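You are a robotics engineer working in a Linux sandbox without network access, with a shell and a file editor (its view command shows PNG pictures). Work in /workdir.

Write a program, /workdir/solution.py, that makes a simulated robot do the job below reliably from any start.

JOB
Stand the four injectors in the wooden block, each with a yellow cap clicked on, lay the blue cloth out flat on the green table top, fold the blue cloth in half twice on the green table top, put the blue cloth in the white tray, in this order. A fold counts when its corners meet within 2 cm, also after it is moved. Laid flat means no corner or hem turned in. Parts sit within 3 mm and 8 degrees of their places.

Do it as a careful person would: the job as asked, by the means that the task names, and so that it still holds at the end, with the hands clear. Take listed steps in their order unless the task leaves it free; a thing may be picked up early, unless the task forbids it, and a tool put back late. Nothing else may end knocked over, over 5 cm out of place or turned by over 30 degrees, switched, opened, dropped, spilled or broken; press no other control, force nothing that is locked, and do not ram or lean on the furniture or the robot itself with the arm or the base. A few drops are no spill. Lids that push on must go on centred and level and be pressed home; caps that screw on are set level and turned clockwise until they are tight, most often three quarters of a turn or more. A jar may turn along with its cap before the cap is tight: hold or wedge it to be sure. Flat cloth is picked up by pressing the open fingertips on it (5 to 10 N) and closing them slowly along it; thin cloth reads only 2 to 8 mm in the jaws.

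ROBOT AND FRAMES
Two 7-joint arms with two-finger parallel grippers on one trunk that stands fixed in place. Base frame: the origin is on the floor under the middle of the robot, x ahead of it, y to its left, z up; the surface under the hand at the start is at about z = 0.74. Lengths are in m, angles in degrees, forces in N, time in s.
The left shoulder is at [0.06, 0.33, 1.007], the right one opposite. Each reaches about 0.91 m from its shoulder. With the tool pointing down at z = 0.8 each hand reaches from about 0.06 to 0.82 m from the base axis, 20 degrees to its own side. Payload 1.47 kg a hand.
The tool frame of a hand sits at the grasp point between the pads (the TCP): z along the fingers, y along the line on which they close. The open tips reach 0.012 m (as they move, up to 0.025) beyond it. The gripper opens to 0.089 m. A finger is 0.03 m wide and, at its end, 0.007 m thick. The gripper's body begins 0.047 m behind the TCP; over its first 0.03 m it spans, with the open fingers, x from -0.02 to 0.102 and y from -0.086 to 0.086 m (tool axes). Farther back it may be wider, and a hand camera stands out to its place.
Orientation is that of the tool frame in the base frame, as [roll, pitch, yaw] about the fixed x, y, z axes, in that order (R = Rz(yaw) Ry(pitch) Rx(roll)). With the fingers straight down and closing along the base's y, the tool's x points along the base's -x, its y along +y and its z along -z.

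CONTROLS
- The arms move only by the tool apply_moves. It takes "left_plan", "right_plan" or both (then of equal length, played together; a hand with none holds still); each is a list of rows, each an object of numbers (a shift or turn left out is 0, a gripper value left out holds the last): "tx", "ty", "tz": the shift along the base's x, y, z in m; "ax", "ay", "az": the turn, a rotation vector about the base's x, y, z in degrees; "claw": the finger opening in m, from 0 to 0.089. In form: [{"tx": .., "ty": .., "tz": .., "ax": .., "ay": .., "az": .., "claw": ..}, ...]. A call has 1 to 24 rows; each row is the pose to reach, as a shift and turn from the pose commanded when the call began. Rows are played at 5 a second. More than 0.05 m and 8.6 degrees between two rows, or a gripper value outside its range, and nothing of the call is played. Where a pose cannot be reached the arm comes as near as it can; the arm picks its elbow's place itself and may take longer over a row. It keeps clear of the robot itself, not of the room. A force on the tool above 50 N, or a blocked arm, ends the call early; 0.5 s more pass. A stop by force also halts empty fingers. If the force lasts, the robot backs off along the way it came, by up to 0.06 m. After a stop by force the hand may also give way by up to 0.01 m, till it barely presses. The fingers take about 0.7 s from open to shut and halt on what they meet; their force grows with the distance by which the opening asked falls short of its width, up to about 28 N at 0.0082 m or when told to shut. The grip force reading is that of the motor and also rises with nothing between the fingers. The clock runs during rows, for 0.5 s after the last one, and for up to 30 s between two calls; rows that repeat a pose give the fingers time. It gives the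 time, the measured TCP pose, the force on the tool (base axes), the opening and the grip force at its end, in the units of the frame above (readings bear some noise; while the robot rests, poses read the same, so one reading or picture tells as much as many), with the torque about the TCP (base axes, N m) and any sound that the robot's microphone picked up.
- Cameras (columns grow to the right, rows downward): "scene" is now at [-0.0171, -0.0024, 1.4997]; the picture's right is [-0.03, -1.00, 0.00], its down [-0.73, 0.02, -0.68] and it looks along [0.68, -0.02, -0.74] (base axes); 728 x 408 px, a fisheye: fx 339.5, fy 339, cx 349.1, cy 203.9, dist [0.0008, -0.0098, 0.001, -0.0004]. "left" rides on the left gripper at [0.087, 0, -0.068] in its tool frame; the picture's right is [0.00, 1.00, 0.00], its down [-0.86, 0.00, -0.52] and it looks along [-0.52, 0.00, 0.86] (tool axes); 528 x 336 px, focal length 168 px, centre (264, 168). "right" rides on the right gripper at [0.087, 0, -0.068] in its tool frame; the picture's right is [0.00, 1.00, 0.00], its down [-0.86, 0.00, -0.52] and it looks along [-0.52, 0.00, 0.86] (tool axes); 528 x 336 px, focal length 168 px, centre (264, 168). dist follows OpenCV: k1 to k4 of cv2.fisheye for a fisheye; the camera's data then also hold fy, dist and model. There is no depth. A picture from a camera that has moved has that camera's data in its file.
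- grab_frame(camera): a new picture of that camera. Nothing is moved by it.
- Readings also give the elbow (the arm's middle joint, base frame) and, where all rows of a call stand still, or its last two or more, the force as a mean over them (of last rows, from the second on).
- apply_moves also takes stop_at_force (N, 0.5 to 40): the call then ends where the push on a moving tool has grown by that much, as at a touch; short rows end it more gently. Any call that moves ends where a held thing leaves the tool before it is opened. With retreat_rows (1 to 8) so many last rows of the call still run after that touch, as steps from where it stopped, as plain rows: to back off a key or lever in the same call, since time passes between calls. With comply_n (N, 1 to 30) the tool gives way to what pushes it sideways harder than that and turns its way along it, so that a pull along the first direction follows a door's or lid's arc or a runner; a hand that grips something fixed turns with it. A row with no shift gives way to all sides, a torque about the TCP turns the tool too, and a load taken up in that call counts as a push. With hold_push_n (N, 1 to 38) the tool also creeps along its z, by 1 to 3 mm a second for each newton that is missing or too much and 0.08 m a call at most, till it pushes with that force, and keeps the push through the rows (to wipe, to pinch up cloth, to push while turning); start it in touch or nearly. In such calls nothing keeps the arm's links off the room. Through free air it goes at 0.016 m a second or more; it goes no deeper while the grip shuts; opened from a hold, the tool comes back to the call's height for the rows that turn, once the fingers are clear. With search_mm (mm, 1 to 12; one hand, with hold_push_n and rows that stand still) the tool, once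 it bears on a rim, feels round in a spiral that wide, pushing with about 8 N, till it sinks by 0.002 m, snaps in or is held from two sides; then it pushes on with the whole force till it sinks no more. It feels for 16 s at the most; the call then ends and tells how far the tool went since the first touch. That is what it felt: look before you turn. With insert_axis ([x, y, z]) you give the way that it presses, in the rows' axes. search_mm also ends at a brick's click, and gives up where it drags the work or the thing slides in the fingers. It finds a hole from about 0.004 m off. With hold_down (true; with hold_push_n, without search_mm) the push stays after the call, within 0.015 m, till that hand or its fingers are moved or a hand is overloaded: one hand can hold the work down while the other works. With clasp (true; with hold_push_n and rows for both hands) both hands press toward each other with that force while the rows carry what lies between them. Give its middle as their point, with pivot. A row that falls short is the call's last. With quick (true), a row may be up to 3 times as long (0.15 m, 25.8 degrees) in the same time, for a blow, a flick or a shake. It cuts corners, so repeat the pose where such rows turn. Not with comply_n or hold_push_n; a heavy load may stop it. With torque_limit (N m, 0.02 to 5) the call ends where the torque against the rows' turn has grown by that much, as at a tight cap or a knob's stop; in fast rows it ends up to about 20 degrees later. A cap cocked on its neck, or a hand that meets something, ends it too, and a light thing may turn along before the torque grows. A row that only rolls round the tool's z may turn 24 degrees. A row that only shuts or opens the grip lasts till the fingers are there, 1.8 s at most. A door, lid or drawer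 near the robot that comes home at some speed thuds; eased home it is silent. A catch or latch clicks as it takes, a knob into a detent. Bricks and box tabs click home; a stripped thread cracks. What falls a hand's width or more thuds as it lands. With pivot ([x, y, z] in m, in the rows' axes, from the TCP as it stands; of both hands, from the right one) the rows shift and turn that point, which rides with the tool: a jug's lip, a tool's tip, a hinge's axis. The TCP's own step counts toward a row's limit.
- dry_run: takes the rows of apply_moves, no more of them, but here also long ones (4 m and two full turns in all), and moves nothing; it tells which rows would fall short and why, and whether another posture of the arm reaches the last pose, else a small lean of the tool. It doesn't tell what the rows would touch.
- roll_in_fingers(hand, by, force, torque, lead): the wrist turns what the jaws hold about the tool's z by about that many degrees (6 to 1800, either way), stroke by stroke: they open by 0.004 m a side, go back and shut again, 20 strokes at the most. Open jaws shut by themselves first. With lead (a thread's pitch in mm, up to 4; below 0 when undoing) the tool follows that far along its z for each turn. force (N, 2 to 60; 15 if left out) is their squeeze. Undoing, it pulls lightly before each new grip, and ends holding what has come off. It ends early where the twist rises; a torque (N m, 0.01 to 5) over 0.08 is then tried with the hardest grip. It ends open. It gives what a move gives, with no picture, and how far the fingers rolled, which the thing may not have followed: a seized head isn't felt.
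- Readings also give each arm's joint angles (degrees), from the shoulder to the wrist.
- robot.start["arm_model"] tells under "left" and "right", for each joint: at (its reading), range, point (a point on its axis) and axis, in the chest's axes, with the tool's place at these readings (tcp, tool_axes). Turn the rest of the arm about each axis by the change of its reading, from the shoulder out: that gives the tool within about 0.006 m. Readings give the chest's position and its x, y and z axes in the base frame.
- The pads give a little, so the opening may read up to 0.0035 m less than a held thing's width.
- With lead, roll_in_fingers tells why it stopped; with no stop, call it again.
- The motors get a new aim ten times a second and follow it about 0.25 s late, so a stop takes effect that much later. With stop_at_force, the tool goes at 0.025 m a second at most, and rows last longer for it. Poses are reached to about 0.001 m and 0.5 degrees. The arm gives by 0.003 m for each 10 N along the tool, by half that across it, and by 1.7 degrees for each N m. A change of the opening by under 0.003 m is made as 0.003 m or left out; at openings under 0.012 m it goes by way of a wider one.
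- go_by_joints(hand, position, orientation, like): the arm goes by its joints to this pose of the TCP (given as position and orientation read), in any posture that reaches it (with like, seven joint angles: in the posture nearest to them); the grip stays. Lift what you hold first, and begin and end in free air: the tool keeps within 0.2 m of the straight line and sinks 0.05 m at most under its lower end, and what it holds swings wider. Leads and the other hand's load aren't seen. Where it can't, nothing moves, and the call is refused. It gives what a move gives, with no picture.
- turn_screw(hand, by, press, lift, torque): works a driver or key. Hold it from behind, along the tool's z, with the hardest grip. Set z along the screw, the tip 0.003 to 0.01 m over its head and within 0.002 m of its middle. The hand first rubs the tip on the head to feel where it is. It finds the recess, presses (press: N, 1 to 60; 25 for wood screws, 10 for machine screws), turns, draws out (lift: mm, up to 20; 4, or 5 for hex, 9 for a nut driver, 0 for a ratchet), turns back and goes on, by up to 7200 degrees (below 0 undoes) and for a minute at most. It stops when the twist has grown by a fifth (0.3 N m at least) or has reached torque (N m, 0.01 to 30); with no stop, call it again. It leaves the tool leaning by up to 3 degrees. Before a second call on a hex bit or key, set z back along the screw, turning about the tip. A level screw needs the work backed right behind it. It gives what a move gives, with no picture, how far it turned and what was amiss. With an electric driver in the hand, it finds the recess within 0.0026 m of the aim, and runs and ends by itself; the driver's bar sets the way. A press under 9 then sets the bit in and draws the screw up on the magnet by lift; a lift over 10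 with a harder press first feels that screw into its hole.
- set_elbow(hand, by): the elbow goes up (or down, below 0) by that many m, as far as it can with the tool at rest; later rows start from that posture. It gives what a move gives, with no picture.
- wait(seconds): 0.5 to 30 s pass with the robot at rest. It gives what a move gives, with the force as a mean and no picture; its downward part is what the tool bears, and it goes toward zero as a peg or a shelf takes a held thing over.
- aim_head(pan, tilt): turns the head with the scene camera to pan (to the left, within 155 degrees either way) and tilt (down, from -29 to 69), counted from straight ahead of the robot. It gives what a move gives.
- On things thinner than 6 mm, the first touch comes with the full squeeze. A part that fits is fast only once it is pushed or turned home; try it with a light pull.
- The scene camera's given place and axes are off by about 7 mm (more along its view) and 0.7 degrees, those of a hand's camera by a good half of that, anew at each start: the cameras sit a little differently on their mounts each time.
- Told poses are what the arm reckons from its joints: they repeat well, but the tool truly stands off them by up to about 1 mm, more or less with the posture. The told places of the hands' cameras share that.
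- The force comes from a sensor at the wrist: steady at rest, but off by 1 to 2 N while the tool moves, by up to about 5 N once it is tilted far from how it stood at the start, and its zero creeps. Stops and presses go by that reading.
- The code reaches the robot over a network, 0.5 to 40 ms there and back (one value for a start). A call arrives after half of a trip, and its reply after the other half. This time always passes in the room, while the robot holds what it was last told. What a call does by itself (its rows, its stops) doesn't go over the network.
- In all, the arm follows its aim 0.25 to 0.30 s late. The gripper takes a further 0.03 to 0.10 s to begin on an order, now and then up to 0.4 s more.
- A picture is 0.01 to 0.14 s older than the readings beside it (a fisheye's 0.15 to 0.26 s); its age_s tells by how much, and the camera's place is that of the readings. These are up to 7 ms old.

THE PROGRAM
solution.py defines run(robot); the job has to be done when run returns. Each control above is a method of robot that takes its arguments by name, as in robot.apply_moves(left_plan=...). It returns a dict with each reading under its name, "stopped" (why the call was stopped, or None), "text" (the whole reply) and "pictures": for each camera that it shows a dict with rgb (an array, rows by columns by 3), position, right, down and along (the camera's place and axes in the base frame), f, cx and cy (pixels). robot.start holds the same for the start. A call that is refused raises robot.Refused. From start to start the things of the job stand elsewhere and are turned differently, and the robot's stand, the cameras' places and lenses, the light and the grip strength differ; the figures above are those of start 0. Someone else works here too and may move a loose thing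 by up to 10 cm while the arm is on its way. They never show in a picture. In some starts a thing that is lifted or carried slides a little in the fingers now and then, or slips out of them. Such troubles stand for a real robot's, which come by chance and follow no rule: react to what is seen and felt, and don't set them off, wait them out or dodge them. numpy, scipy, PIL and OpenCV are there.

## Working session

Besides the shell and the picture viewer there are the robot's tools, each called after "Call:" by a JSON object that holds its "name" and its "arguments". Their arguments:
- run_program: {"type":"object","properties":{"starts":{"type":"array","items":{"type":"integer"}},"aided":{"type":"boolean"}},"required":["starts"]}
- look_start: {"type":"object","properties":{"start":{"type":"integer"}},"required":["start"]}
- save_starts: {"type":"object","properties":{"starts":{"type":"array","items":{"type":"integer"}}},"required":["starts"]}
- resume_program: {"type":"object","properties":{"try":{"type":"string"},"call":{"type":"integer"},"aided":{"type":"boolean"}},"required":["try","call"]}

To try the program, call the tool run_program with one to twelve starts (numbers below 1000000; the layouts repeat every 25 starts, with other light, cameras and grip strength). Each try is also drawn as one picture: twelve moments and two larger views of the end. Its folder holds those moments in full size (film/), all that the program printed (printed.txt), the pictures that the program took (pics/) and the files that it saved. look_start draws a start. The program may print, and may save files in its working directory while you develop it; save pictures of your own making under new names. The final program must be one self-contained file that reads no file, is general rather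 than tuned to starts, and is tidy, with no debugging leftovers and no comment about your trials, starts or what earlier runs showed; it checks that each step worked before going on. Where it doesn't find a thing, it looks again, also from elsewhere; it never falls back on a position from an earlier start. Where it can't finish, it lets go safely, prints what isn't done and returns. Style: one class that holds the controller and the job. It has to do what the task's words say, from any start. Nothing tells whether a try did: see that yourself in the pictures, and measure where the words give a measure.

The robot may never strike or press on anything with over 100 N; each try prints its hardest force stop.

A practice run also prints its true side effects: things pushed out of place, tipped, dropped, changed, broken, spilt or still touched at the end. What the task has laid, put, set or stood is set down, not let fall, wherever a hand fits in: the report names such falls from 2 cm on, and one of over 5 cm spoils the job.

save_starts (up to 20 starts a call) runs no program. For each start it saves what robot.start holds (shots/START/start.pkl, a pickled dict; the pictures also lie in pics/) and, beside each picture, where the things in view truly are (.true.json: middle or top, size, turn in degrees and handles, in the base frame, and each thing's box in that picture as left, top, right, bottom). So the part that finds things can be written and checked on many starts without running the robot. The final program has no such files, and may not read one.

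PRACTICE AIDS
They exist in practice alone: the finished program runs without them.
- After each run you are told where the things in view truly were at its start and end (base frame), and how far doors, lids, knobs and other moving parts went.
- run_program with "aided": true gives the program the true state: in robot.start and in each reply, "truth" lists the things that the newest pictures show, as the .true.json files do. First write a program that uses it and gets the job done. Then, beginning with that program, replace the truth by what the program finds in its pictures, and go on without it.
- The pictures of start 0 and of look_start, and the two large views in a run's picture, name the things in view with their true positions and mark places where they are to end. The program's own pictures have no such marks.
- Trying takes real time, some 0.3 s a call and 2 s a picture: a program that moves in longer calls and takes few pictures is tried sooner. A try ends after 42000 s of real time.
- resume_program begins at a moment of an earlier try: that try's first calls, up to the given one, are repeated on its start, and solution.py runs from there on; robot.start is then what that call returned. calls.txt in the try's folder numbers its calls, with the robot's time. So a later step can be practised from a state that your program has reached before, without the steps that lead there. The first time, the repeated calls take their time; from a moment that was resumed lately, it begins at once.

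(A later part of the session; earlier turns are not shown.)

```bash
cd /workdir && cat dev/14_cloth.py
```

```text
    # ------------------------------------------------------------------ handling the cloth

    def choose_spot(self):
        """The roomiest place near the table's front edge for the cloth to lie flat."""
        scene, board = self.scene, self.scene.boxes["board"]
        grid = level_grid(at(board.top + [0.1, -0.4, 0], scene.table + 0.008), (0.3, 0.4), 0.005)
        views = [self.watch("right", at(board.top + [0.08, side, 0], scene.table + 0.36), grid[20:-20:20, 20:-20:20].reshape(-1, 3), attitude(0, -15))
                 for side in (-0.55, -0.4)]
        taken = ndimage.binary_dilation(evidence(views, "gaudy", grid)[0] > 0.45) & (inside_by(scene.edges, grid) > 0.02)
        taken |= np.min([box_distance(box, grid) for box in scene.boxes.values()], axis=0) < 0.003
        room = ndimage.distance_transform_cdt(~taken, metric="chessboard") * 0.005 - CLOTH / 2
        brink = np.abs(inside_by(scene.edges, grid) - CLOTH / 2 - 0.022)
        score = np.minimum(room, 0.04) - 2 * brink - 0.05 * np.abs(grid[..., 1] - board.top[1] + 0.35)
        self.taken = grid[taken]
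        self.spot = at(grid[np.unravel_index(np.argmax(score), score.shape)], scene.table)
        if DEBUG: print('spot', self.spot - board.top, room.flat[np.argmax(score)])

    def see_cloth(self, hand="right", near=None, sides=(0.06, -0.06), height=0.37, whole=True):
        """Look at the cloth from above, and from other places if it is not all in view."""
        near, cloth = self.spot if near is None else near, None
        for shift in ((0, 0), (0, -0.25), (0.15, 0), (0, 0.15)):
            middle = at((near if cloth is None else cloth.middle) + at(shift, 0) * (cloth is None), self.scene.table)
            targets = middle + lattice((-0.17, 0, 0.17), (-0.22, 0, 0.22), [0])
            views = [self.watch(hand, middle + [0, side, height], targets, attitude(0, -15)) for side in sides]
            cloth = find_cloth(views, self.scene)
            if cloth is not None and (not whole or cloth.whole and apart(cloth.middle, middle) < 0.2):
                break
        if cloth is None:
            raise Trouble("the blue cloth is not to be seen on the table")
        cloth.views = views
        return cloth

    def awkwardness(self, hand, poses, opening):
        """The arm's worst strain at some poses, and much more where the hand lacks room there."""
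        points = placed(gripper_points(opening), poses)
        fingers = gripper_points(opening)[:, 2] > -0.02
        points[:, fingers, 2] = np.maximum(points[:, fingers, 2], self.scene.table + 0.009)
        gap = clearance(obstacles(self.scene), points).min()
        return max(0.9, *(strain(self.posture(hand, *pose)) for pose in poses)) + 500 * max(0.01 - gap, 0)

    def pinch_pose(self, hand, spot, yaw, opening, pitches=range(-32, 25, 8)):
        """How awkward it is to have both open fingertips just above the table at a spot, and the best pose for it."""
        options = []
        for pitch in pitches:
            axes = attitude(yaw, pitch)
            place = at(spot, self.scene.table + 0.006 + 0.012 * abs(axes[2, 0])) - axes[:, 2] * tip_reach(opening)
            options.append((self.awkwardness(hand, [(place, axes), (place + UP * 0.07, axes)], opening) + abs(pitch) / 40, (place, axes)))
        return min(options, key=lambda option: option[0])

    def part_arms(self):
        """Take both hands out to their sides, whichever of them is in the other's way."""
        for hand in ("right", "left", "right"):
            self.park(hand)

    def come_down(self, poses, opening):
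        """Bring the hands to poses just above the cloth, from their own sides if they meet closely; tell whether they got there."""
        spare = max(0.16 - np.ptp([place[1] for place, _ in poses.values()]), 0) / 2 * (len(poses) - 1)
        middle = np.mean([place for place, _ in poses.values()], axis=0)
        above = {hand: self.leaning(hand, place + [0, SIDE[hand] * spare, 0.07] + (place - middle) * 3 * spare, axes) for hand, (place, axes) in poses.items()}
        order = sorted(poses, key=lambda hand: apart(self.position(hand), self.spot))
        for hands in (order, order[::-1]):
            if all(self.travel(hand, above[hand], opening) for hand in hands):
                self.follow({hand: [(place + UP * 0.04, axes)] * bool(spare) + [(place, axes)] for hand, (place, axes) in poses.items()}, step=0.02)
                if all(np.linalg.norm(self.position(hand) - poses[hand][0]) < 0.012 for hand in poses):
                    return True
            self.part_arms()
        return False

    def gather(self, hands, force):
        """Press the open fingertips down, and close them slowly along what they rest on."""
        self.call("apply_moves", **{hand + "_plan": [{}] * 3 for hand in hands}, hold_push_n=force)
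        for _ in range(4):
            openings = [*np.arange(min(map(self.width, hands)) - 0.007, 0.0125, -0.007), 0, 0, 0, 0]
            rows = [{"claw": float(width), "tx": 0.0002 * (-1) ** index} for index, width in enumerate(openings)]
            if not self.call("apply_moves", **{hand + "_plan": rows for hand in hands}, hold_push_n=force)["stopped"]:
                break

    def pinch(self, spots, opening=0.046, force=9, tries=3, thickest=0.0095):
        """Press the open fingertips on the cloth and close them along it; spots gives each hand its place and yaw."""
        hands = list(spots)
        for wider, aside in ((0, 0), (0.007, 0.003), (0.014, -0.003))[:tries]:
            options = {hand: self.pinch_pose(hand, spot + heading(yaw + 90) * aside, yaw, opening + wider, *pitches)
                       for hand, (spot, yaw, *pitches) in spots.items() if hand in hands}
            if max(cost for cost, _ in options.values()) > 4 or not self.come_down({hand: options[hand][1] for hand in hands}, opening + wider):
                return False
            self.gather(hands, force)
            self.follow({hand: [self.position(hand) + UP * 0.012] for hand in hands}, step=0.01)
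            if DEBUG: print('  #%d pinch' % self.n, {hand: ((self.tips(hand) - self.spot).round(3), round(spots[hand][1]), self.width(hand)) for hand in hands})
            hands = [hand for hand in hands if not 0.0015 < self.width(hand) < thickest]
            if not hands:
                return True
            self.let_go(*hands)
        return False

    def tips(self, hand):
        """Where the shut fingertips are."""
        return self.position(hand) + TIP * self.axes(hand)[:, 2]

    def has_cloth(self, *hands):
        return all(0.0008 < self.width(hand) < 0.02 for hand in hands)

    def pinch_tip(self, hand, tip, inward, goal, depth=0.031):
        """The spot for a ridge along the middle of a tip, with the yaw from which its heading turns best to the goal."""
        spot, turn = tip + inward * depth, wrap(goal - bearing(inward))
        azimuth = self.azimuth(hand, spot)
        turn += azimuth - self.azimuth(hand, self.spot)
        self.facing[hand] = min((0, 180), key=lambda flip: max(abs(wrap(bearing(inward) + flip - azimuth) + part * turn) for part in (0, 1)))
        return {hand: (spot, bearing(inward) + self.facing[hand])}

    def carry(self, paths, headings, step=0.03, roll=0.0, slant=0.0):
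        """Lead the fingertips through their points, the held cloth turned to these headings as far as the wrists allow."""
        poses = {}
        for hand, path in paths.items():
            axes, azimuth = self.axes(hand), self.azimuth(hand, self.position(hand))
            yaw = azimuth + wrap(bearing(axes[:, 0] + np.cross(axes[:, 1], -UP)) - azimuth)
            yaw += wrap(headings[hand] + self.facing[hand] - yaw)
            yaws = [np.clip(yaw, *(self.azimuth(hand, point) + np.array([-155, 155]))) for point in path]
            poses[hand] = [self.leaning(hand, point, trailing(yaw, roll, slant), TIP) for point, yaw in zip(path, yaws)]
        self.follow(poses, step=step)
        return self.has_cloth(*paths)

    def lift(self, hands, by):
        self.follow({hand: [self.leaning(hand, self.tips(hand) + by, self.axes(hand), TIP)] for hand in hands}, step=0.02)

    def let_go(self, *hands, opening=0.03):
        self.grip(hands, opening)
        backs = {hand: self.position(hand) - self.axes(hand)[:, 2] * 0.045 for hand in hands}
        self.follow({hand: [back, back + UP * 0.05] for hand, back in backs.items()}, step=0.02)

    def release(self):
        """Bring the cloth down well within the table, if a hand still has it, and let go."""
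        hands = [hand for hand in HANDS if self.has_cloth(hand)]
        for hand in set(HANDS) - set(hands):
            self.park(hand)
        if hands and max(self.tips(hand)[2] for hand in hands) > self.scene.table + 0.03:
            middle = np.mean([self.tips(hand) for hand in hands], axis=0)
            ways = at(self.spot + [0.03, -0.03, 0], middle[2]) - middle, self.spot + [0.03, -0.03, 0.025] - middle
            self.follow({hand: [self.position(hand) + way for way in ways] for hand in hands}, step=0.03)
        if hands:
            self.let_go(*hands)
        if "left" in hands:
            self.park("left")

    def tighten(self, most):
        """Draw the hands apart until the cloth between them is taut; give half their distance."""
        way = unit(self.position("left") - self.position("right"))
        self.call("wait", seconds=0.5)
        rest = (self.force("right") - self.force("left")) @ way / 2
        while True:
            half = np.linalg.norm(self.tips("left") - self.tips("right")) / 2
            pull = (self.force("right") - self.force("left")) @ way / 2 - rest
            if DEBUG: print('   taut %.4f %.2f' % (half, pull), self.width("left"), self.width("right"))
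            if pull > 0.8 or half > most or not self.has_cloth(*HANDS):
                return half
            if not self.follow({hand: [self.position(hand) + way * SIDE[hand] * 0.003] for hand in HANDS}):
                return half

    def clear_until(self, start, end):
        """The farthest point on the way from start to end that leaves room for the fingers."""
        points = start + np.linspace(0, 1, 41)[:, None] * (end - start)
        room = np.minimum(np.linalg.norm(points[:, None, :2] - self.taken[:, :2], axis=2).min(axis=1) - 0.03, inside_by(self.scene.edges, points) - 0.012)
        blocked = np.flatnonzero(room < min(room[0], 0))
        return points[blocked[0] - 1] if len(blocked) else end

    def stroke_poses(self, hand, start, end, way, lean):
        """The poses with the shut fingertips just above the ends of a stroke, broadside to a direction and leaning that way."""
        options = []
        for shorter, side, tilt in product((0, 0.02, 0.04, 0.06), (90, -90), (lean, lean - 15, lean - 30)):
            axes = spin(np.cross(UP, [max(way[0], 0), way[1], 0]) * np.radians(tilt)) @ attitude(bearing(way) + side)
            poses = [self.leaning(hand, at(spot, self.scene.table + 0.009), axes, TIP) for spot in (start - way * shorter, end)]
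            twist = abs(wrap(bearing(way) + side - self.azimuth(hand, start)))
            options.append((self.awkwardness(hand, poses, 0.0) + 40 * shorter + (lean - tilt) / 40 + twist / 400, poses))
        return min(options, key=lambda option: option[0])[1]

    def sweep(self, paths, force=7):
        """Press the shut fingertips on the cloth at the first poses of their paths, and draw them along the others."""
        if not self.come_down({hand: path[0] for hand, path in paths.items()}, 0.0):
            return
        self.call("apply_moves", **{hand + "_plan": [{}] * 3 for hand in paths}, hold_push_n=force)
        self.follow({hand: [(place + UP * (self.position(hand) - path[0][0]), axes) for place, axes in path[1:]] for hand, path in paths.items()},
                    step=0.015, hold_push_n=force, stop_at_force=18)
        if DEBUG: print('  #%d drag' % self.n, *[(hand[0], ((paths[hand][0][0] - self.spot)[:2] * 1000).round(), ((self.tips(hand) - self.spot) * 1000).round(), self.force(hand).round()) for hand in paths], self.state["stopped"] or '')
        self.lift(paths, UP * 0.07)

    def drag(self, strokes):
        """Draw the cloth along in straight strokes; strokes gives each hand its start and end."""
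        middle, paths = np.mean([start for start, _ in strokes.values()], axis=0), {}
        for hand, (start, end) in strokes.items():
            way, lean = (start - middle, 12) if len(strokes) > 1 else (end - start, 0)
            paths[hand] = self.stroke_poses(hand, start, self.clear_until(start, end), unit(at(way, 0)), lean)
        self.sweep(paths)

    def rim_spot(self, cloth, way):
        """A place on the table just within the cloth's rim, as far out in a direction as there is one."""
        outline = cloth.outline[inside_by(self.scene.edges, cloth.outline) > 0]
        offsets = outline - cloth.middle
        rim = outline[np.argmax(offsets @ way - 0.3 * np.abs(offsets @ np.cross(UP, way)))]
        return rim + inward_from(cloth, rim) * 0.02

    def fetch(self, cloth):
        """Drag the cloth by its rim across its spot."""
        way = unit(at(self.spot + [0.04, 0, 0] - cloth.middle, 0))
        self.drag({"right": (self.rim_spot(cloth, heading(bearing(way) + 20)), self.spot + [0.04, 0, 0] + way * 0.09)})

    def pull_out(self, cloth, direction, other=None):
        """Draw two places of the cloth's rim, opposite ones if no other is named, toward where they belong when it lies flat."""
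        ways = dict(zip(HANDS, (heading(direction), heading(direction + 180 if other is None else other))))
        self.drag({hand: (self.rim_spot(cloth, way), self.spot + way * (CLOTH / 2 - 0.012) / np.abs(way).max()) for hand, way in ways.items()})

    def take_edge(self, cloth, edge):
        """Pinch the two corners at the ends of an edge."""
        spots = {}
        for hand, tip in zip(HANDS, edge):
            spots.update(self.pinch_tip(hand, tip, inward_from(cloth, tip), -SIDE[hand] * 135))
        return self.pinch(spots)

    def carry_edge(self, middles, half, turn=0.0):
        """Lead the middle of the edge that the hands hold through these points, turned so far from lying across."""
        return self.carry({hand: [middle + heading(turn + 90) * SIDE[hand] * half for middle in middles] for hand in HANDS},
                          {hand: turn - SIDE[hand] * 135 for hand in HANDS})

    def lay_flat(self):
        """Let the cloth hang from two corners in front of the table, and draw it on over the edge, which combs it out."""
        left, right = map(self.tips, HANDS)
        half, turn = min(apart(left, right) / 2 - 0.005, 0.118), wrap(bearing(left - right) - 90)
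        middle, brink = at((left + right) / 2, self.spot[2]), self.spot - [inside_by(self.scene.edges, self.spot), 0, 0]
        self.lift(HANDS, UP * 0.04)
        for part in (0.0, 0.33, 0.67, 1.0):
            if not self.carry_edge([middle + (self.spot - middle) * part + UP * (0.15 + 0.18 * part)], half, turn * (1 - part)):
                return False
        half = self.tighten(0.15)
        path = [(-0.035, 0.33), (-0.035, 0.14), (0.04, 0.07), (0.14, 0.03), (0.25, 0.012)]
        return self.carry_edge([brink + [x, 0, z] for x, z in path] + [self.spot + [0.135, 0, 0.005]], half)

    def shake_out(self, cloth):
        """Let the cloth hang from one corner, so that its folds fall open, and draw it on to the table again."""
        tip = min(cloth.corners, key=lambda corner: corner[0] + corner[1])
        if self.pinch(self.pinch_tip("right", tip, inward_from(cloth, tip), 90), 0.04, 5):
            path = [(0, -0.08, 0.2), (0, 0.08, 0.46), (0, 0.08, 0.4), (0.02, -0.05, 0.15), (0.03, -0.2, 0.02)]
            self.carry({"right": [self.spot + point for point in path]}, {"right": 90})

    def turn_cloth(self, cloth, way):
        """Turn the cloth on the table by a quarter, to the left (1) or to the right (-1)."""
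        paths = {}
        for hand in HANDS:
            paths[hand] = [self.leaning(hand, at(middle + heading(90 + turn) * SIDE[hand] * 0.15, self.scene.table + 0.009),
                                        attitude(self.azimuth(hand, self.spot) + turn), TIP)
                           for middle, turn in zip(np.linspace(cloth.middle, self.spot, 7), np.linspace(-45, 45, 7) * way)]
        self.sweep(paths)

    def wipe_hem(self, cloth):
        """Slide the cloth's near side out over the table's edge and back, which turns out a hem that lies under it."""
        starts = cloth.middle + (edge_of(cloth, -1) - cloth.middle) * [0.55, 0.7, 0]
        self.drag({hand: (start, start - [0.1, 0, 0]) for hand, start in zip(HANDS, starts)})
        self.release()
        self.pull_out(self.see_cloth(), 45, -45)

    def spread_cloth(self, folded):
        """Pull the cloth out, comb it over the table's edge, wipe out its hems and square it up, until it lies flat at its spot."""
        squares, pulls, combs, wipes, diagonal, way = 0, 0, 0, 0, 0, 0
        targets = self.spot + np.array([heading(angle) for angle in (-135, -45, 45, 135)]) * CLOTH / np.sqrt(2)
        for step in range(80):
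            cloth = self.see_cloth()
            misses = np.linalg.norm(cloth.corners - targets, axis=1)
            edge = next((edge for edge in whole_edges(cloth) if abs(edge.turn) < 105), None)
            if DEBUG: print('  flat %.4f' % unflatness(cloth), (misses * 1000).round(), edge and (round(edge.cost, 1), round(edge.turn)))
            if unflatness(cloth) < 0.0055 + 0.001 * squares + 0.0005 * combs and misses.max() < 0.025:
                return cloth
            if apart(cloth.middle, self.spot) > 0.14:
                self.fetch(cloth)
            elif folded or pulls > 7:
                self.shake_out(cloth)
                folded, pulls = False, 0
            elif cloth.share > (0.8 if squares < 2 else 0.92) and misses.max() < 0.08 and squares < 4:
                diagonal = 1 - diagonal if squares else np.argmax(misses[:2] + misses[2:])
                self.pull_out(cloth, 45 + 90 * diagonal)
                squares += 1
            elif combs and not pulls and wipes < 4 and cloth.share > 0.75 and unflatness(cloth) < 0.05:
                way = way or np.sign(np.argmax(np.linalg.norm(cloth.corners - cloth.frame, axis=1)) - 1.5)
                self.turn_cloth(cloth, way)
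                self.release()
                self.wipe_hem(self.see_cloth())
                squares, wipes = 1, wipes + 1
            elif edge and (pulls >= 4 or cloth.share > 0.7) and edge.cost < 2.2 + 0.1 * pulls ** 2 and self.take_edge(cloth, edge.ends):
                self.lay_flat()
                squares, pulls, combs, wipes, way = 0, 0, combs + 1, 0, 0
            else:
                self.release()
                self.pull_out(cloth, (25, 160, 70, 115)[step % 4])
                pulls += 1
            self.release()
        raise Trouble("the blue cloth does not come to lie flat")
```

```bash
cd /workdir && cat dev/15_folding.py; cat dev/e21.py
```

```text
    # ------------------------------------------------------------------ folding the cloth

    def first_fold(self, cloth):
        """Lift the cloth by the middles of two sides and draw it down doubled, with the crease ahead."""
        def effort(shift):
            return min(max(self.crease_effort(far, 11, self.spot + shift + [-0.06, 0, height], 0) for height in (0, 0.15))
                       for far in HANDS) + abs(shift[1]) - 2 * shift[0]

        end = self.spot + min(lattice((-0.01, 0.015, 0.04), (-0.05, -0.025, 0, 0.025), [0]), key=effort)
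        if DEBUG: print('  fold1', end - self.spot, '%.2f' % effort(end - self.spot))
        left, right = (edge_of(cloth, 1) + edge_of(cloth, -1)) / 2
        along = unit(right - left)
        self.facing, headings = dict.fromkeys(HANDS, 0), dict.fromkeys(HANDS, -90)
        if not self.pinch({"left": (left + along * 0.018, bearing(along)), "right": (right - along * 0.018, bearing(along))}):
            return False
        half = apart(*map(self.tips, HANDS)) / 2
        self.lift(HANDS, UP * 0.08)
        brink = -inside_by(self.scene.edges, end)
        path = [(brink - 0.03, 0.19), (brink - 0.03, 0.1), (-0.1, 0.065), (-0.04, 0.025), (0, 0.011)]
        if not self.carry({hand: [end + [x, SIDE[hand] * half, z] for x, z in path] for hand in HANDS}, headings, 0.025, -22):
            return False
        self.let_go(*HANDS, opening=0.022)
        return True

    def pull_straight(self):
        """Draw the ridges of a pinch out of both layers of the doubled cloth."""
        for way in (1, -1):
            cloth = self.see_cloth()
            ends, opposite = edge_of(cloth, way), edge_of(cloth, -way)
            spots = ends + (opposite - ends) * 0.15
            along = unit(spots[0] - spots[1])
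            self.drag({hand: (spot - SIDE[hand] * along * 0.045, spot - SIDE[hand] * along * 0.01) for hand, spot in zip(HANDS, spots)})
            self.release()

    @staticmethod
    def crease_poses(far, lean, middle, turn, half=0.056):
        """The poses of two hands that hold a crease back to back, one of them farther away, leaning apart."""
        poses = {}
        for hand, sign, pitch in ((far, 1, lean), (OTHER[far], -1, 22 - lean)):
            axes = attitude(turn + 90 - 90 * sign, pitch)
            poses[hand] = (middle + heading(turn) * sign * half - TIP * axes[:, 2], axes)
        return poses

    def crease_effort(self, *placing):
        """How hard it is for the two arms to hold a crease like this, and to keep clear of each other."""
        postures = {hand: self.posture(hand, *pose) for hand, pose in self.crease_poses(*placing).items()}
        if any(joints is None for joints in postures.values()):
            return 10.0
        return max(0.9, (0.185 - self.arm_gap(postures)) / 0.035, *(strain(joints) + (not within_reach(joints)) for joints in postures.values()))

    def second_fold(self, cloth):
        """Lift the doubled cloth by the middles of its long sides and draw it down doubled again, with the crease to the left."""
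        corners, ends = edge_of(cloth, -1), edge_of(cloth, 1)
        across = unit(2 * (corners[0] - corners[1]) + ends[0] - ends[1])
        along, slope = np.cross(across, UP), ends.mean(axis=0) - corners.mean(axis=0)
        loose = corners.mean(axis=0) + across * (slope @ across / 3 - self.v["aside"])
        closed = loose + along * (slope @ along)
        path = [(-0.23, 0.146), (-0.23, 0.133), (-0.13, 0.101), (-0.085, 0.071), (-0.04, 0.027), (-0.005, 0.012), (0, 0.009)]

        def stops(turn, x, y):
            return [(loose + closed) / 2 + UP * 0.15] + [self.spot + [x, y, height] + heading(turn + 90) * ahead for ahead, height in path]

        def effort(choice):
            far, lean, turn, x, y = choice
            placings = [((loose + closed) / 2, bearing(along))] + [(stops(turn, x, y)[index], turn) for index in (0, 1, -1)]
            return (max(self.crease_effort(far, lean, *placing) for placing in placings)
                    + (18 - lean) / 100 - turn / 100 - x - y)

        far, lean, turn, x, y = min(product(HANDS, (4, 11, 18), (0, -12, -24), (-0.05, 0, 0.05), (0.03, -0.02)), key=effort)
        if DEBUG: print('  fold2', far, lean, turn, x, y, '%.2f' % effort((far, lean, turn, x, y)))
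        if not self.pinch({far: (closed - along * 0.02, bearing(along), [lean]),
                           OTHER[far]: (loose + along * 0.02, bearing(-along), [22 - lean])}, self.v["opening"], self.v["force"], 1):
            return None
        if self.width(OTHER[far]) < 0.003:
            return None
        half = apart(*map(self.tips, HANDS)) / 2
        self.follow({hand: [self.position(hand) + UP * 0.025] for hand in HANDS}, step=0.02)
        poses = [self.crease_poses(far, lean, stop, turn, half) for stop in stops(turn, x, y)]
        self.follow({hand: [pose[hand] for pose in poses[:2]] for hand in HANDS}, step=0.025)
        self.call("set_elbow", hand=far, by=0.3)
        self.follow({hand: [pose[hand] for pose in poses[1:3]] for hand in HANDS}, step=0.025)
        self.cl("hang2", OTHER[far])
        self.follow({hand: [pose[hand] for pose in poses[3:]] for hand in HANDS}, step=0.025)
        self.let_go(*HANDS, opening=0.022)
        return Record(middle=self.spot + [x, y, 0], turn=turn)

    def skimming(self, spot, axes, opening):
        """The pose with the tip of the lower finger just above the table at a spot."""
        tip = axes @ [0, np.sign(-axes[2, 1]) * (opening / 2 + 0.007), tip_reach(opening)]
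        return at(spot, self.scene.table + 0.002 + 0.012 * abs(axes[2, 0])) - tip, axes

    def tray_poses(self, slant, turn, short):
        """The poses that draw the cloth by its crease over the tray's rim and lay it in, turned and short of the middle by so much."""
        tray = self.scene.boxes["tray"]
        axes, middle = trailing(tray.yaw + turn, -35, slant), at(tray.top, self.scene.table) - tray.turn[:, 0] * short
        return [(middle + heading(tray.yaw + 90 + turn * part) * ahead + UP * height - TIP * axes[:, 2], axes) for ahead, height, part
                in ((-0.19, 0.05, 0), (-0.08, 0.06, 0), (0.03, 0.045, 1), (0.075, 0.034, 1), (0.068, 0.017, 1))]

    def put_in_tray(self, cloth, yaw):
        """Take the folded cloth by its crease, draw it over the tray's rim and lay it in."""
        along, outward = heading(yaw), heading(yaw + 90)
        offsets = cloth.outline - cloth.middle
        crease = cloth.middle + outward * ((offsets[np.abs(offsets @ along) < 0.02] @ outward).max() - self.v["under"])

        def grasp(slant):
            return self.skimming(crease, trailing(yaw, -48 + slant / 3, slant), 0.036)

        def effort(choice):
            slant, turn, short = choice
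            poses = [grasp(slant), *self.tray_poses(*choice)]
            return max(0.7, *(strain(self.posture("left", *pose)) for pose in poses)) + slant / 100 + turn / 60 + short * 10

        slant, turn, short = min(product(range(0, 48, 4), (0, 6, 12, 20), (0, 0.015)), key=effort)
        place, axes = grasp(slant)
        self.travel("left", (place + outward * 0.03 + UP * 0.06, axes), 0.036)
        self.follow({"left": [place + outward * 0.03, place]}, step=0.012)
        self.grip("left", 0)
        if DEBUG: print('  retake', slant, turn, short, effort((slant, turn, short)), self.width("left"), self.force("left"))
        self.cl("shut", "left")
        self.follow({"left": [place + outward * 0.025 + UP * 0.015, *self.tray_poses(slant, turn, short)[:1]]}, step=0.022)
        self.cl("side", "left")
        self.follow({"left": self.tray_poses(slant, turn, short)[1:]}, step=0.022)
        held = self.has_cloth("left")
        self.let_go("left", opening=0.022)
        return held
def variant(i): return dict(under=0.01,force=9,opening=0.068,aside=0)
def run(robot):
    j=Dbg(robot); j.limit=900; t0=time.time(); j.v=variant(START)
    try:
        j.set_up(); j.scene.heaps=[]; j.park('left'); j.choose_spot()
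        j.scene.things=[make_thing('injector',h+UP*0.005,UP,(n,i)) for n in ('block','rack') for i,h in enumerate(holes_of(j.scene.boxes[n]))]
        c=j.spread_cloth(False)
        j.first_fold(c); j.release()
        for k in range(3):
            c=j.see_cloth(); print('mis1',misfold(c,(CLOTH/2,CLOTH)))
            e=j.second_fold(c); j.release()
            if e is not None: break
            j.pull_straight()
        j.e=e; c=j.see_cloth(); o=(c.outline-e.middle)@spin([0,0,np.radians(e.turn)]); print('mis2 %.3f'%misfold(c,(CLOTH/2,CLOTH/2)),*(np.r_[o.min(0)[:2],o.max(0)[:2]]*1000).round().astype(int))
        out=heading(e.turn-135); closeup(j,c.outline[np.argmax(c.outline@out)],out); j.cl('fold','right')
        j.park('right')
        j.put_in_tray(c,e.turn); t=j.scene.boxes['tray']; c=j.see_cloth('left',t.top,(0,),0.25,False); o=(c.outline-t.top)@t.turn; print('tray',*(np.r_[o.min(0)[:2],o.max(0)[:2]]*1000).round().astype(int)); j.cl('end','left')
        print('DONE',j.n,j.state['clock'],time.time()-t0)
    except Exception:
        import traceback; print(traceback.format_exc())
```

```bash
cd /workdir && cat dev/00_head.py dev/06_cloth.py dev/10_motion.py
```

```text
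"""Stand four capped injectors in the block, then spread, fold and put away the blue cloth."""
from functools import lru_cache
from itertools import combinations, permutations, product
from types import SimpleNamespace as Record

import cv2
import numpy as np
from scipy import ndimage
from scipy.optimize import least_squares, minimize
from scipy.spatial.transform import Rotation

HANDS = ("left", "right")
OTHER = {"left": "right", "right": "left"}
SIDE = {"left": 1.0, "right": -1.0}
UP = np.array([0.0, 0.0, 1.0])
DOWN = np.diag([1.0, -1.0, -1.0])
OPEN = 0.089
TIP = 0.025
CLOTH = 0.31
ROOMY, TIGHT = 0.0028, 0.001
CAMERA_AT = np.array([0.087, 0.0, -0.068])
CAMERA_AXES = np.array([[0.0, 1.0, 0.0], [-0.8557, 0.0, -0.5175], [-0.5175, 0.0, 0.8557]]).T
TABLE_COLOUR = np.array([86, 110, 90], np.float32)


class Trouble(Exception):
    """A step could not be done."""


# ---------------------------------------------------------------------- geometry

def unit(v):
    v = np.asarray(v, float)
    return v / max(np.linalg.norm(v), 1e-12)


def apart(a, b):
    """The level distance between two places."""
    return float(np.hypot(a[0] - b[0], a[1] - b[1]))


def heading(degrees):
    return np.array([np.cos(np.radians(degrees)), np.sin(np.radians(degrees)), 0.0])


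def bearing(v):
    return float(np.degrees(np.arctan2(v[1], v[0])))


def wrap(degrees, period=360.0):
    return (degrees + period / 2) % period - period / 2


def at(xy, z):
    return np.array([xy[0], xy[1], z], float)


def spin(vector):
    """The rotation matrix of a rotation vector in radians."""
    return cv2.Rodrigues(np.asarray(vector, float))[0]


def attitude(yaw, pitch=0.0, roll=0.0):
    """Tool axes, counted from fingers down and camera ahead; a pitch below 0 points the fingers ahead."""
    return Rotation.from_euler("ZYX", [yaw, pitch, roll], degrees=True).as_matrix() @ DOWN


def trailing(yaw, roll, slant=0.0):
    """Tool axes rolled to let a cloth trail from the fingers, which slant toward the camera within the cloth's plane."""
    return Rotation.from_euler("ZXY", [yaw, roll, -slant], degrees=True).as_matrix() @ DOWN


def tip_reach(opening):
    """How far the fingertips stand beyond the TCP at this opening."""
    return -0.030 + np.sqrt(0.055 ** 2 - (opening / 2 - 0.009) ** 2)


def arm_chain(model, joints):
    """The tool's place and axes in the chest's frame, the Jacobian and the joints' places, at these joint angles."""
    turn, shift, points, axes = np.eye(3), np.zeros(3), [], []
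    for point, axis, change in zip(model.point, model.axis, np.radians(joints - model.at)):
        points.append(turn @ point + shift)
        axes.append(turn @ axis)
        turn = turn @ spin(axis * change)
        shift = points[-1] - turn @ point
    place = turn @ model.tcp + shift
    return place, turn @ model.tool_axes.T, np.hstack([np.cross(axes, place - points), axes]).T, points


def strain(joints):
    """0 for a posture at ease, 1 and more near a joint's end, full stretch or the straight wrist."""
    if joints is None:
        return np.inf
    return max(0.0, (-joints[1] - 30) / 35, (joints[3] - 130) / 30, (75 - joints[3]) / 35,
               (abs(joints[4]) - 60) / 60, (50 - joints[5]) / 30, (joints[5] - 125) / 30,
               (abs(joints[6]) - 125) / 40)


def within_reach(joints):
    return joints is not None and 58 < joints[3] < 164


# ---------------------------------------------------------------------- the cloth's outline

def find_cloth(views, scene, beyond=0.015):
    """The patch of the table that all views show blue: its points, outline and share of the whole cloth."""
    step = 0.002
    grid = level_grid(at(scene.boxes["board"].top + [0.15, -0.38, 0], scene.table + 0.003), (0.4, 0.56), step)
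    shown, count = np.ones(grid.shape[:2]), np.zeros(grid.shape[:2])
    for view in views:
        pixels = project(view, grid)
        seen = sample(view.free, pixels) > 0.99
        shown, count = np.where(seen, np.minimum(shown, sample(view.maps["cloth"], pixels)), shown), count + seen
    mask = (shown > 0.5) & (count > 0) & (inside_by(scene.edges, grid) > -beyond) & (box_distance(scene.boxes["basket"], grid) > 0.03)
    labels, _ = ndimage.label(ndimage.binary_opening(mask))
    sizes = np.bincount(labels.ravel())[1:]
    if not len(sizes) or sizes.max() * step ** 2 < 0.04 * CLOTH ** 2:
        return None
    mask = ndimage.binary_fill_holes(labels == 1 + np.argmax(sizes))
    columns, rows = max(cv2.findContours(mask.astype(np.uint8), cv2.RETR_EXTERNAL, cv2.CHAIN_APPROX_NONE)[0], key=len)[:, 0].T
    cloth = Record(points=grid[mask], outline=grid[rows, columns], share=mask.sum() * (step / CLOTH) ** 2,
                   whole=count[ndimage.binary_dilation(mask, iterations=2)].min() > 0)
    cloth.middle = cloth.points.mean(axis=0)
    box = cv2.boxPoints(cv2.minAreaRect(cloth.outline[:, :2].astype(np.float32)))
    cloth.frame = np.array(sorted((at(corner, grid[0, 0, 2]) for corner in box), key=lambda corner: bearing(corner - cloth.middle)))
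    sides = [unit(b - a) for a, b in zip(cloth.frame, np.roll(cloth.frame, -1, axis=0))]
    cloth.corners = np.array([cloth.outline[np.argmax(cloth.outline @ (before - after))] for before, after in zip(np.roll(sides, 1, axis=0), sides)])
    return cloth


def inward_from(cloth, tip, reach=0.06):
    """The direction from a tip of the outline into the cloth."""
    return unit(cloth.points[np.linalg.norm(cloth.points - tip, axis=1) < reach].mean(axis=0) - tip)


def edge_of(cloth, way):
    """The two far (1) or near (-1) corners, the left one first."""
    corners = cloth.corners[np.argsort(-way * cloth.corners[:, 0])[:2]]
    return corners[np.argsort(-corners[:, 1])]


def right_end(cloth):
    """The near corner of a strip's right end, and the heading of that end."""
    near, far = (cloth.outline[np.argmax(cloth.outline @ heading(angle))] for angle in (-135, -50))
    return near, bearing(far - near)


def sharp_tips(cloth):
    """The tips of the outline, clockwise, each with the angle that the cloth fills around it."""
    outline = cloth.outline[::2]
    distances = np.linalg.norm(outline[:, None, :2] - cloth.points[::3, :2], axis=2)
    area = 3 * cloth.share * CLOTH ** 2 / len(cloth.points)
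    angles = np.mean([(distances < reach).sum(axis=1) * area / (np.pi * reach ** 2) * 360 for reach in (0.025, 0.05)], axis=0)
    near = np.linalg.norm(outline[:, None] - outline, axis=2) < 0.03
    tips = [(outline[index], angles[index]) for index in range(len(outline))
            if angles[index] < 145 and index == np.argmin(np.where(near[index], angles, 360))]
    return sorted(tips, key=lambda tip: -bearing(tip[0] - cloth.middle))


def whole_edges(cloth):
    """Pairs of tips that may be the ends of one side, each with a cost; the left end first, as seen from the cloth."""
    edges = []
    for (left, left_angle), (right, right_angle) in permutations(sharp_tips(cloth), 2):
        outward = np.cross(UP, unit(right - left))
        beyond = ((cloth.points - left) @ outward > 0.01).mean()
        cost = abs(apart(left, right) - CLOTH) / 0.02 + (abs(left_angle - 100) + abs(right_angle - 100)) / 20 + beyond / 0.04
        edges.append(Record(ends=(left, right), turn=bearing(outward), cost=cost))
    return sorted(edges, key=lambda edge: edge.cost)


def unflatness(cloth):
    """How far the outline falls short of the whole square: at its corners, in its size, or on average along two sides."""
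    sizes = np.linalg.norm(cloth.frame[:2] - cloth.frame[1:3], axis=1)
    missing = sizes.prod() - cloth.share * CLOTH ** 2
    return max(np.linalg.norm(cloth.corners - cloth.frame, axis=1).max(), CLOTH + 0.003 - sizes.min(), missing / (2 * CLOTH))


def misfold(cloth, size):
    """How far the sides of the outline differ from those of a cloth folded to this depth and width."""
    sides = [np.linalg.norm(corners - np.roll(corners, -1, axis=0), axis=1).reshape(2, 2) for corners in (cloth.corners, cloth.frame)]
    return np.abs(np.vstack(sides) - size - 0.003).max()

class Job:
    """The controller of the two arms, and the job that they do."""

    def __init__(self, robot):
        self.robot = robot
        self.state = robot.start
        self.models = {hand: Record(**{key: np.array(value, float) for key, value in robot.start["arm_model"][hand].items()})
                       for hand in HANDS}
        self.chest = np.array(robot.start["chest position"], float)
        self.mounts = {hand: np.zeros(6) for hand in HANDS}
        self.gains = {hand: np.ones(3, np.float32) for hand in HANDS}
        self.scene = Record(table=0.74, boxes={}, things=[], heaps=[], edges=None, area=None)
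        self.heard = ""
        self.least_room = ROOMY
        self.failed = []
        self.doubted = []
        self.slid = {}
        self.clicked = set()
        self.spot = None
        self.facing = {}
        self.tries = 0

    # ------------------------------------------------------------------ readings

    def call(self, name, **arguments):
        reply = getattr(self.robot, name)(**arguments)
        if "left_position" in reply:
            self.state = reply
        self.heard += "".join(line for line in reply["text"].splitlines() if line.startswith("heard"))
        return reply

    def position(self, hand):
        return np.array(self.state[hand + "_position"], float)

    def axes(self, hand):
        return Rotation.from_euler("xyz", self.state[hand + "_orientation"], degrees=True).as_matrix()

    def joints(self, hand):
        return np.array(self.state[hand + "_joint angles"], float)

    def width(self, hand):
        return self.state[hand + "_gripper_width"]

    def force(self, hand):
        return np.array(self.state[hand + "_force"], float)

    # ------------------------------------------------------------------ postures

    def azimuth(self, hand, place):
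        """The direction from the hand's shoulder to a place."""
        return bearing(np.asarray(place) - self.chest - self.models[hand].point[0])

    def posture(self, hand, place, axes, near=None):
        """The joint angles of the plain elbow-up posture for a pose, or None; near is a posture to go on from."""
        if near is None:
            swing = self.azimuth(hand, place - 0.2 * axes[:, 2])
            twist = wrap(bearing(axes[:, 0] + np.cross(axes[:, 1], -UP)) - swing)
            joints = np.array([-SIDE[hand] * swing, 0.0, 0.0, 110.0, 0.0, 70.0, SIDE[hand] * twist])
        else:
            joints = np.array(near, float)
        moving = [0, 1, 3, 4, 5, 6]
        for _ in range(30):
            reached, turned, jacobian, _ = arm_chain(self.models[hand], joints)
            miss = np.r_[place - self.chest - reached, cv2.Rodrigues(axes @ turned.T)[0][:, 0]]
            if np.abs(miss).max() < 0.001:
                if near is None:
                    joints[6] = wrap(joints[6])
                return joints
            part = jacobian[:, moving]
            change = np.degrees(np.linalg.solve(part.T @ part + 1e-4 * np.eye(6), part.T @ miss))
            joints[moving] += change * min(1.0, 20.0 / np.abs(change).max())
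        return None

    def path_strain(self, hand, poses):
        """The worst strain of the arm along a path of poses."""
        joints, worst = None, 0.0
        for place, axes in self.between(poses, 0.06, 20.0):
            joints = self.posture(hand, place, axes, joints)
            if joints is not None and place is poses[0][0] and apart(place, self.position(hand)) < 0.002:
                joints[6] = self.joints(hand)[6] + wrap(joints[6] - self.joints(hand)[6])
            worst = max(worst, strain(joints))
            if worst > 2:
                break
        return worst

    def arm_gap(self, postures):
        """The least distance between the middle lines of the two forearms and wrists."""
        lines = [arm_chain(self.models[hand], joints)[3][3:] for hand, joints in postures.items()]
        first, second = (np.linspace(line[:-1], line[1:], 12).reshape(-1, 3) for line in lines)
        return np.linalg.norm(first[:, None] - second, axis=2).min()

    def leaning(self, hand, place, axes, beyond=0.0):
        """The pose with the TCP, or a point beyond it, at a place, leaning out or in only as much as the reach demands."""
        across = heading(self.azimuth(hand, place) - 90)
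        for lean in range(0, 76, 4) if apart(place, self.chest + self.models[hand].point[0]) > 0.4 else range(0, -62, -4):
            turned = spin(across * np.radians(lean)) @ axes
            if within_reach(self.posture(hand, place - beyond * turned[:, 2], turned)):
                break
        return place - beyond * turned[:, 2], turned

    # ------------------------------------------------------------------ moving

    @staticmethod
    def steps(start, end, step, turn):
        angle = Rotation.from_matrix(end[1] @ start[1].T).magnitude()
        return max(int(np.ceil(max(np.linalg.norm(end[0] - start[0]) / step, np.degrees(angle) / turn) - 1e-6)), 1)

    @staticmethod
    def leg(start, end, count):
        vector = Rotation.from_matrix(end[1] @ start[1].T).as_rotvec()
        return [(start[0] + (end[0] - start[0]) * part, spin(vector * part) @ start[1])
                for part in np.arange(1, count + 1) / count]

    def between(self, poses, step, turn):
        """The poses along a path, no farther apart than a step and a turn."""
        return poses[:1] + [pose for start, end in zip(poses, poses[1:])
                            for pose in self.leg(start, end, self.steps(start, end, step, turn))]

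    def pose(self, hand):
        return self.position(hand), self.axes(hand)

    def follow(self, paths, step=0.04, claws=None, **options):
        """Lead the hands together through their waypoints, each a pose or a place; tell whether they got there."""
        while True:
            ends, tracks = {hand: self.pose(hand) for hand in paths}, {hand: [] for hand in paths}
            for points in zip(*paths.values()):
                starts = ends
                ends = {hand: (np.asarray(point[0], float), point[1]) if isinstance(point, tuple)
                        else (np.asarray(point, float), starts[hand][1]) for hand, point in zip(paths, points)}
                count = max(self.steps(starts[hand], ends[hand], step, 7.5) for hand in paths)
                for hand in paths:
                    tracks[hand] += self.leg(starts[hand], ends[hand], count)
            plans = {}
            for hand, track in tracks.items():
                place, axes = self.pose(hand)
                rows = [dict(zip(("tx", "ty", "tz", "ax", "ay", "az"), map(float, np.r_[
                    goal - place, Rotation.from_matrix(turned @ axes.T).as_rotvec(degrees=True)]))) for goal, turned in track[:22]]
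                if claws and hand in claws:
                    rows = [dict(row, claw=float(claws[hand])) for row in rows]
                plans[hand + "_plan"] = rows + rows[-1:] * (2 if len(track) <= 22 else 0)
            if self.call("apply_moves", **plans, **options)["stopped"]:
                return False
            missed = max(np.linalg.norm(self.position(hand) - track[:22][-1][0]) for hand, track in tracks.items())
            paths = {hand: track[22:] for hand, track in tracks.items()}
            if missed > 0.04 or not any(paths.values()):
                return missed < 0.005

    def move(self, hand, place, axes=None, claw=None, **options):
        goal = (place, self.axes(hand) if axes is None else axes)
        return self.follow({hand: [goal]}, claws=None if claw is None else {hand: claw}, **options)

    def shift(self, hand, by, **options):
        return self.move(hand, self.position(hand) + by, **options)

    def grip(self, hands, opening):
        hands = [hands] if isinstance(hands, str) else hands
        self.call("apply_moves", **{hand + "_plan": [{"claw": float(opening)}] for hand in hands})

    def swing(self, hand, place, axes):
        """Go by the joints, through free air, to a pose in the plain posture."""
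        joints = self.posture(hand, np.asarray(place, float), axes)
        if joints is None:
            raise Trouble(f"the {hand} hand cannot reach where it has to go")
        self.call("go_by_joints", hand=hand, position=[float(v) for v in place], like=[float(v) for v in joints],
                  orientation=[float(v) for v in Rotation.from_matrix(axes).as_euler("xyz", degrees=True)])

    def raise_elbow(self, hand):
        """The elbow sags outward as the arm works, which costs reach; put it back on top."""
        if abs(np.prod(np.sin(np.radians(self.joints(hand)[1:3])))) > 0.35:
            self.call("set_elbow", hand=hand, by=0.3)

    def route(self, room, body, poses, low):
        """A path raised to pass over all that lies below it: on one level, or low, with the lie of the land."""
        steps = self.between(poses, 0.012, 7.0)
        places, heights = np.array([place for place, _ in steps]), np.zeros(len(steps))
        ends = places[[0, -1], 2]
        points = placed(body, [(at(place, 0), axes) for place, axes in steps])
        for level in np.arange(ends.min() + 0.25, ends.min() - 0.001, -0.01):
            unknown = heights == 0
            if unknown.any():
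                heights[unknown] = np.where(clearance(room, points[unknown] + UP * level) < 0.012, level + 0.01, 0)
        heights = ndimage.maximum_filter1d(np.maximum(heights, ends.min()), 3)
        if not low:
            return [(at(place, max(place[2], heights.max())), axes) for place, axes in poses]
        heights[[0, -1]] = np.maximum(heights[[0, -1]], ends)
        order = np.arange(len(steps))
        heights = (heights - 0.012 * np.abs(order[:, None] - order)).max(axis=1)
        return [(at(place, height), axes) for (place, axes), height in zip(steps, heights)]

    def travel(self, hand, goal, opening=None, held=None):
        """Take a hand to a pose by a way that is clear and easy on the arm; what it holds goes low and slowly."""
        start, room = self.pose(hand), obstacles(self.scene, *([held.thing] if held else []))
        widths = np.linspace(self.width(hand), self.width(hand) if opening is None else opening, 3)
        body = np.vstack([gripper_points(width) for width in set(widths.round(3))] + ([held.skin] if held else []))
        middle, options = (start[0] + goal[0]) / 2, []
        for twist in (None, 0, 60, -60, 110, -110):
            midway = [] if twist is None else [self.leaning(hand, middle, attitude(self.azimuth(hand, middle) + twist))]
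            way = self.route(room, body, [start, *midway, goal], held)
            options.append((self.path_strain(hand, [start, *way, goal]), way))
            if options[-1][0] < 1.05:
                break
        worst, way = min(options, key=lambda option: option[0])
        tight = clearance(room, placed(body, [start, goal])) < 0.012
        if tight[0]:
            self.move(hand, *way[0], step=0.015, stop_at_force=15)
        self.raise_elbow(hand)
        high = max(goal[0][2], self.scene.table + 0.24)
        if worst > 0.2 + max(1.4, *(strain(self.posture(hand, *end)) for end in (start, goal))):
            self.move(hand, *self.leaning(hand, at(start[0], max(start[0][2], high)), start[1]))
            self.swing(hand, *self.leaning(hand, at(goal[0], high), goal[1]))
            way = way[-1:]
        way = way if held else [pose for pose in way for _ in range(2)]
        arrived = self.follow({hand: way + ([] if tight[1] else [goal])}, step=0.018 if held else 0.04,
                              claws=None if opening is None else {hand: opening})
        self.raise_elbow(hand)
        return self.move(hand, *goal, step=0.015, stop_at_force=8) if arrived and tight[1] else arrived
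```

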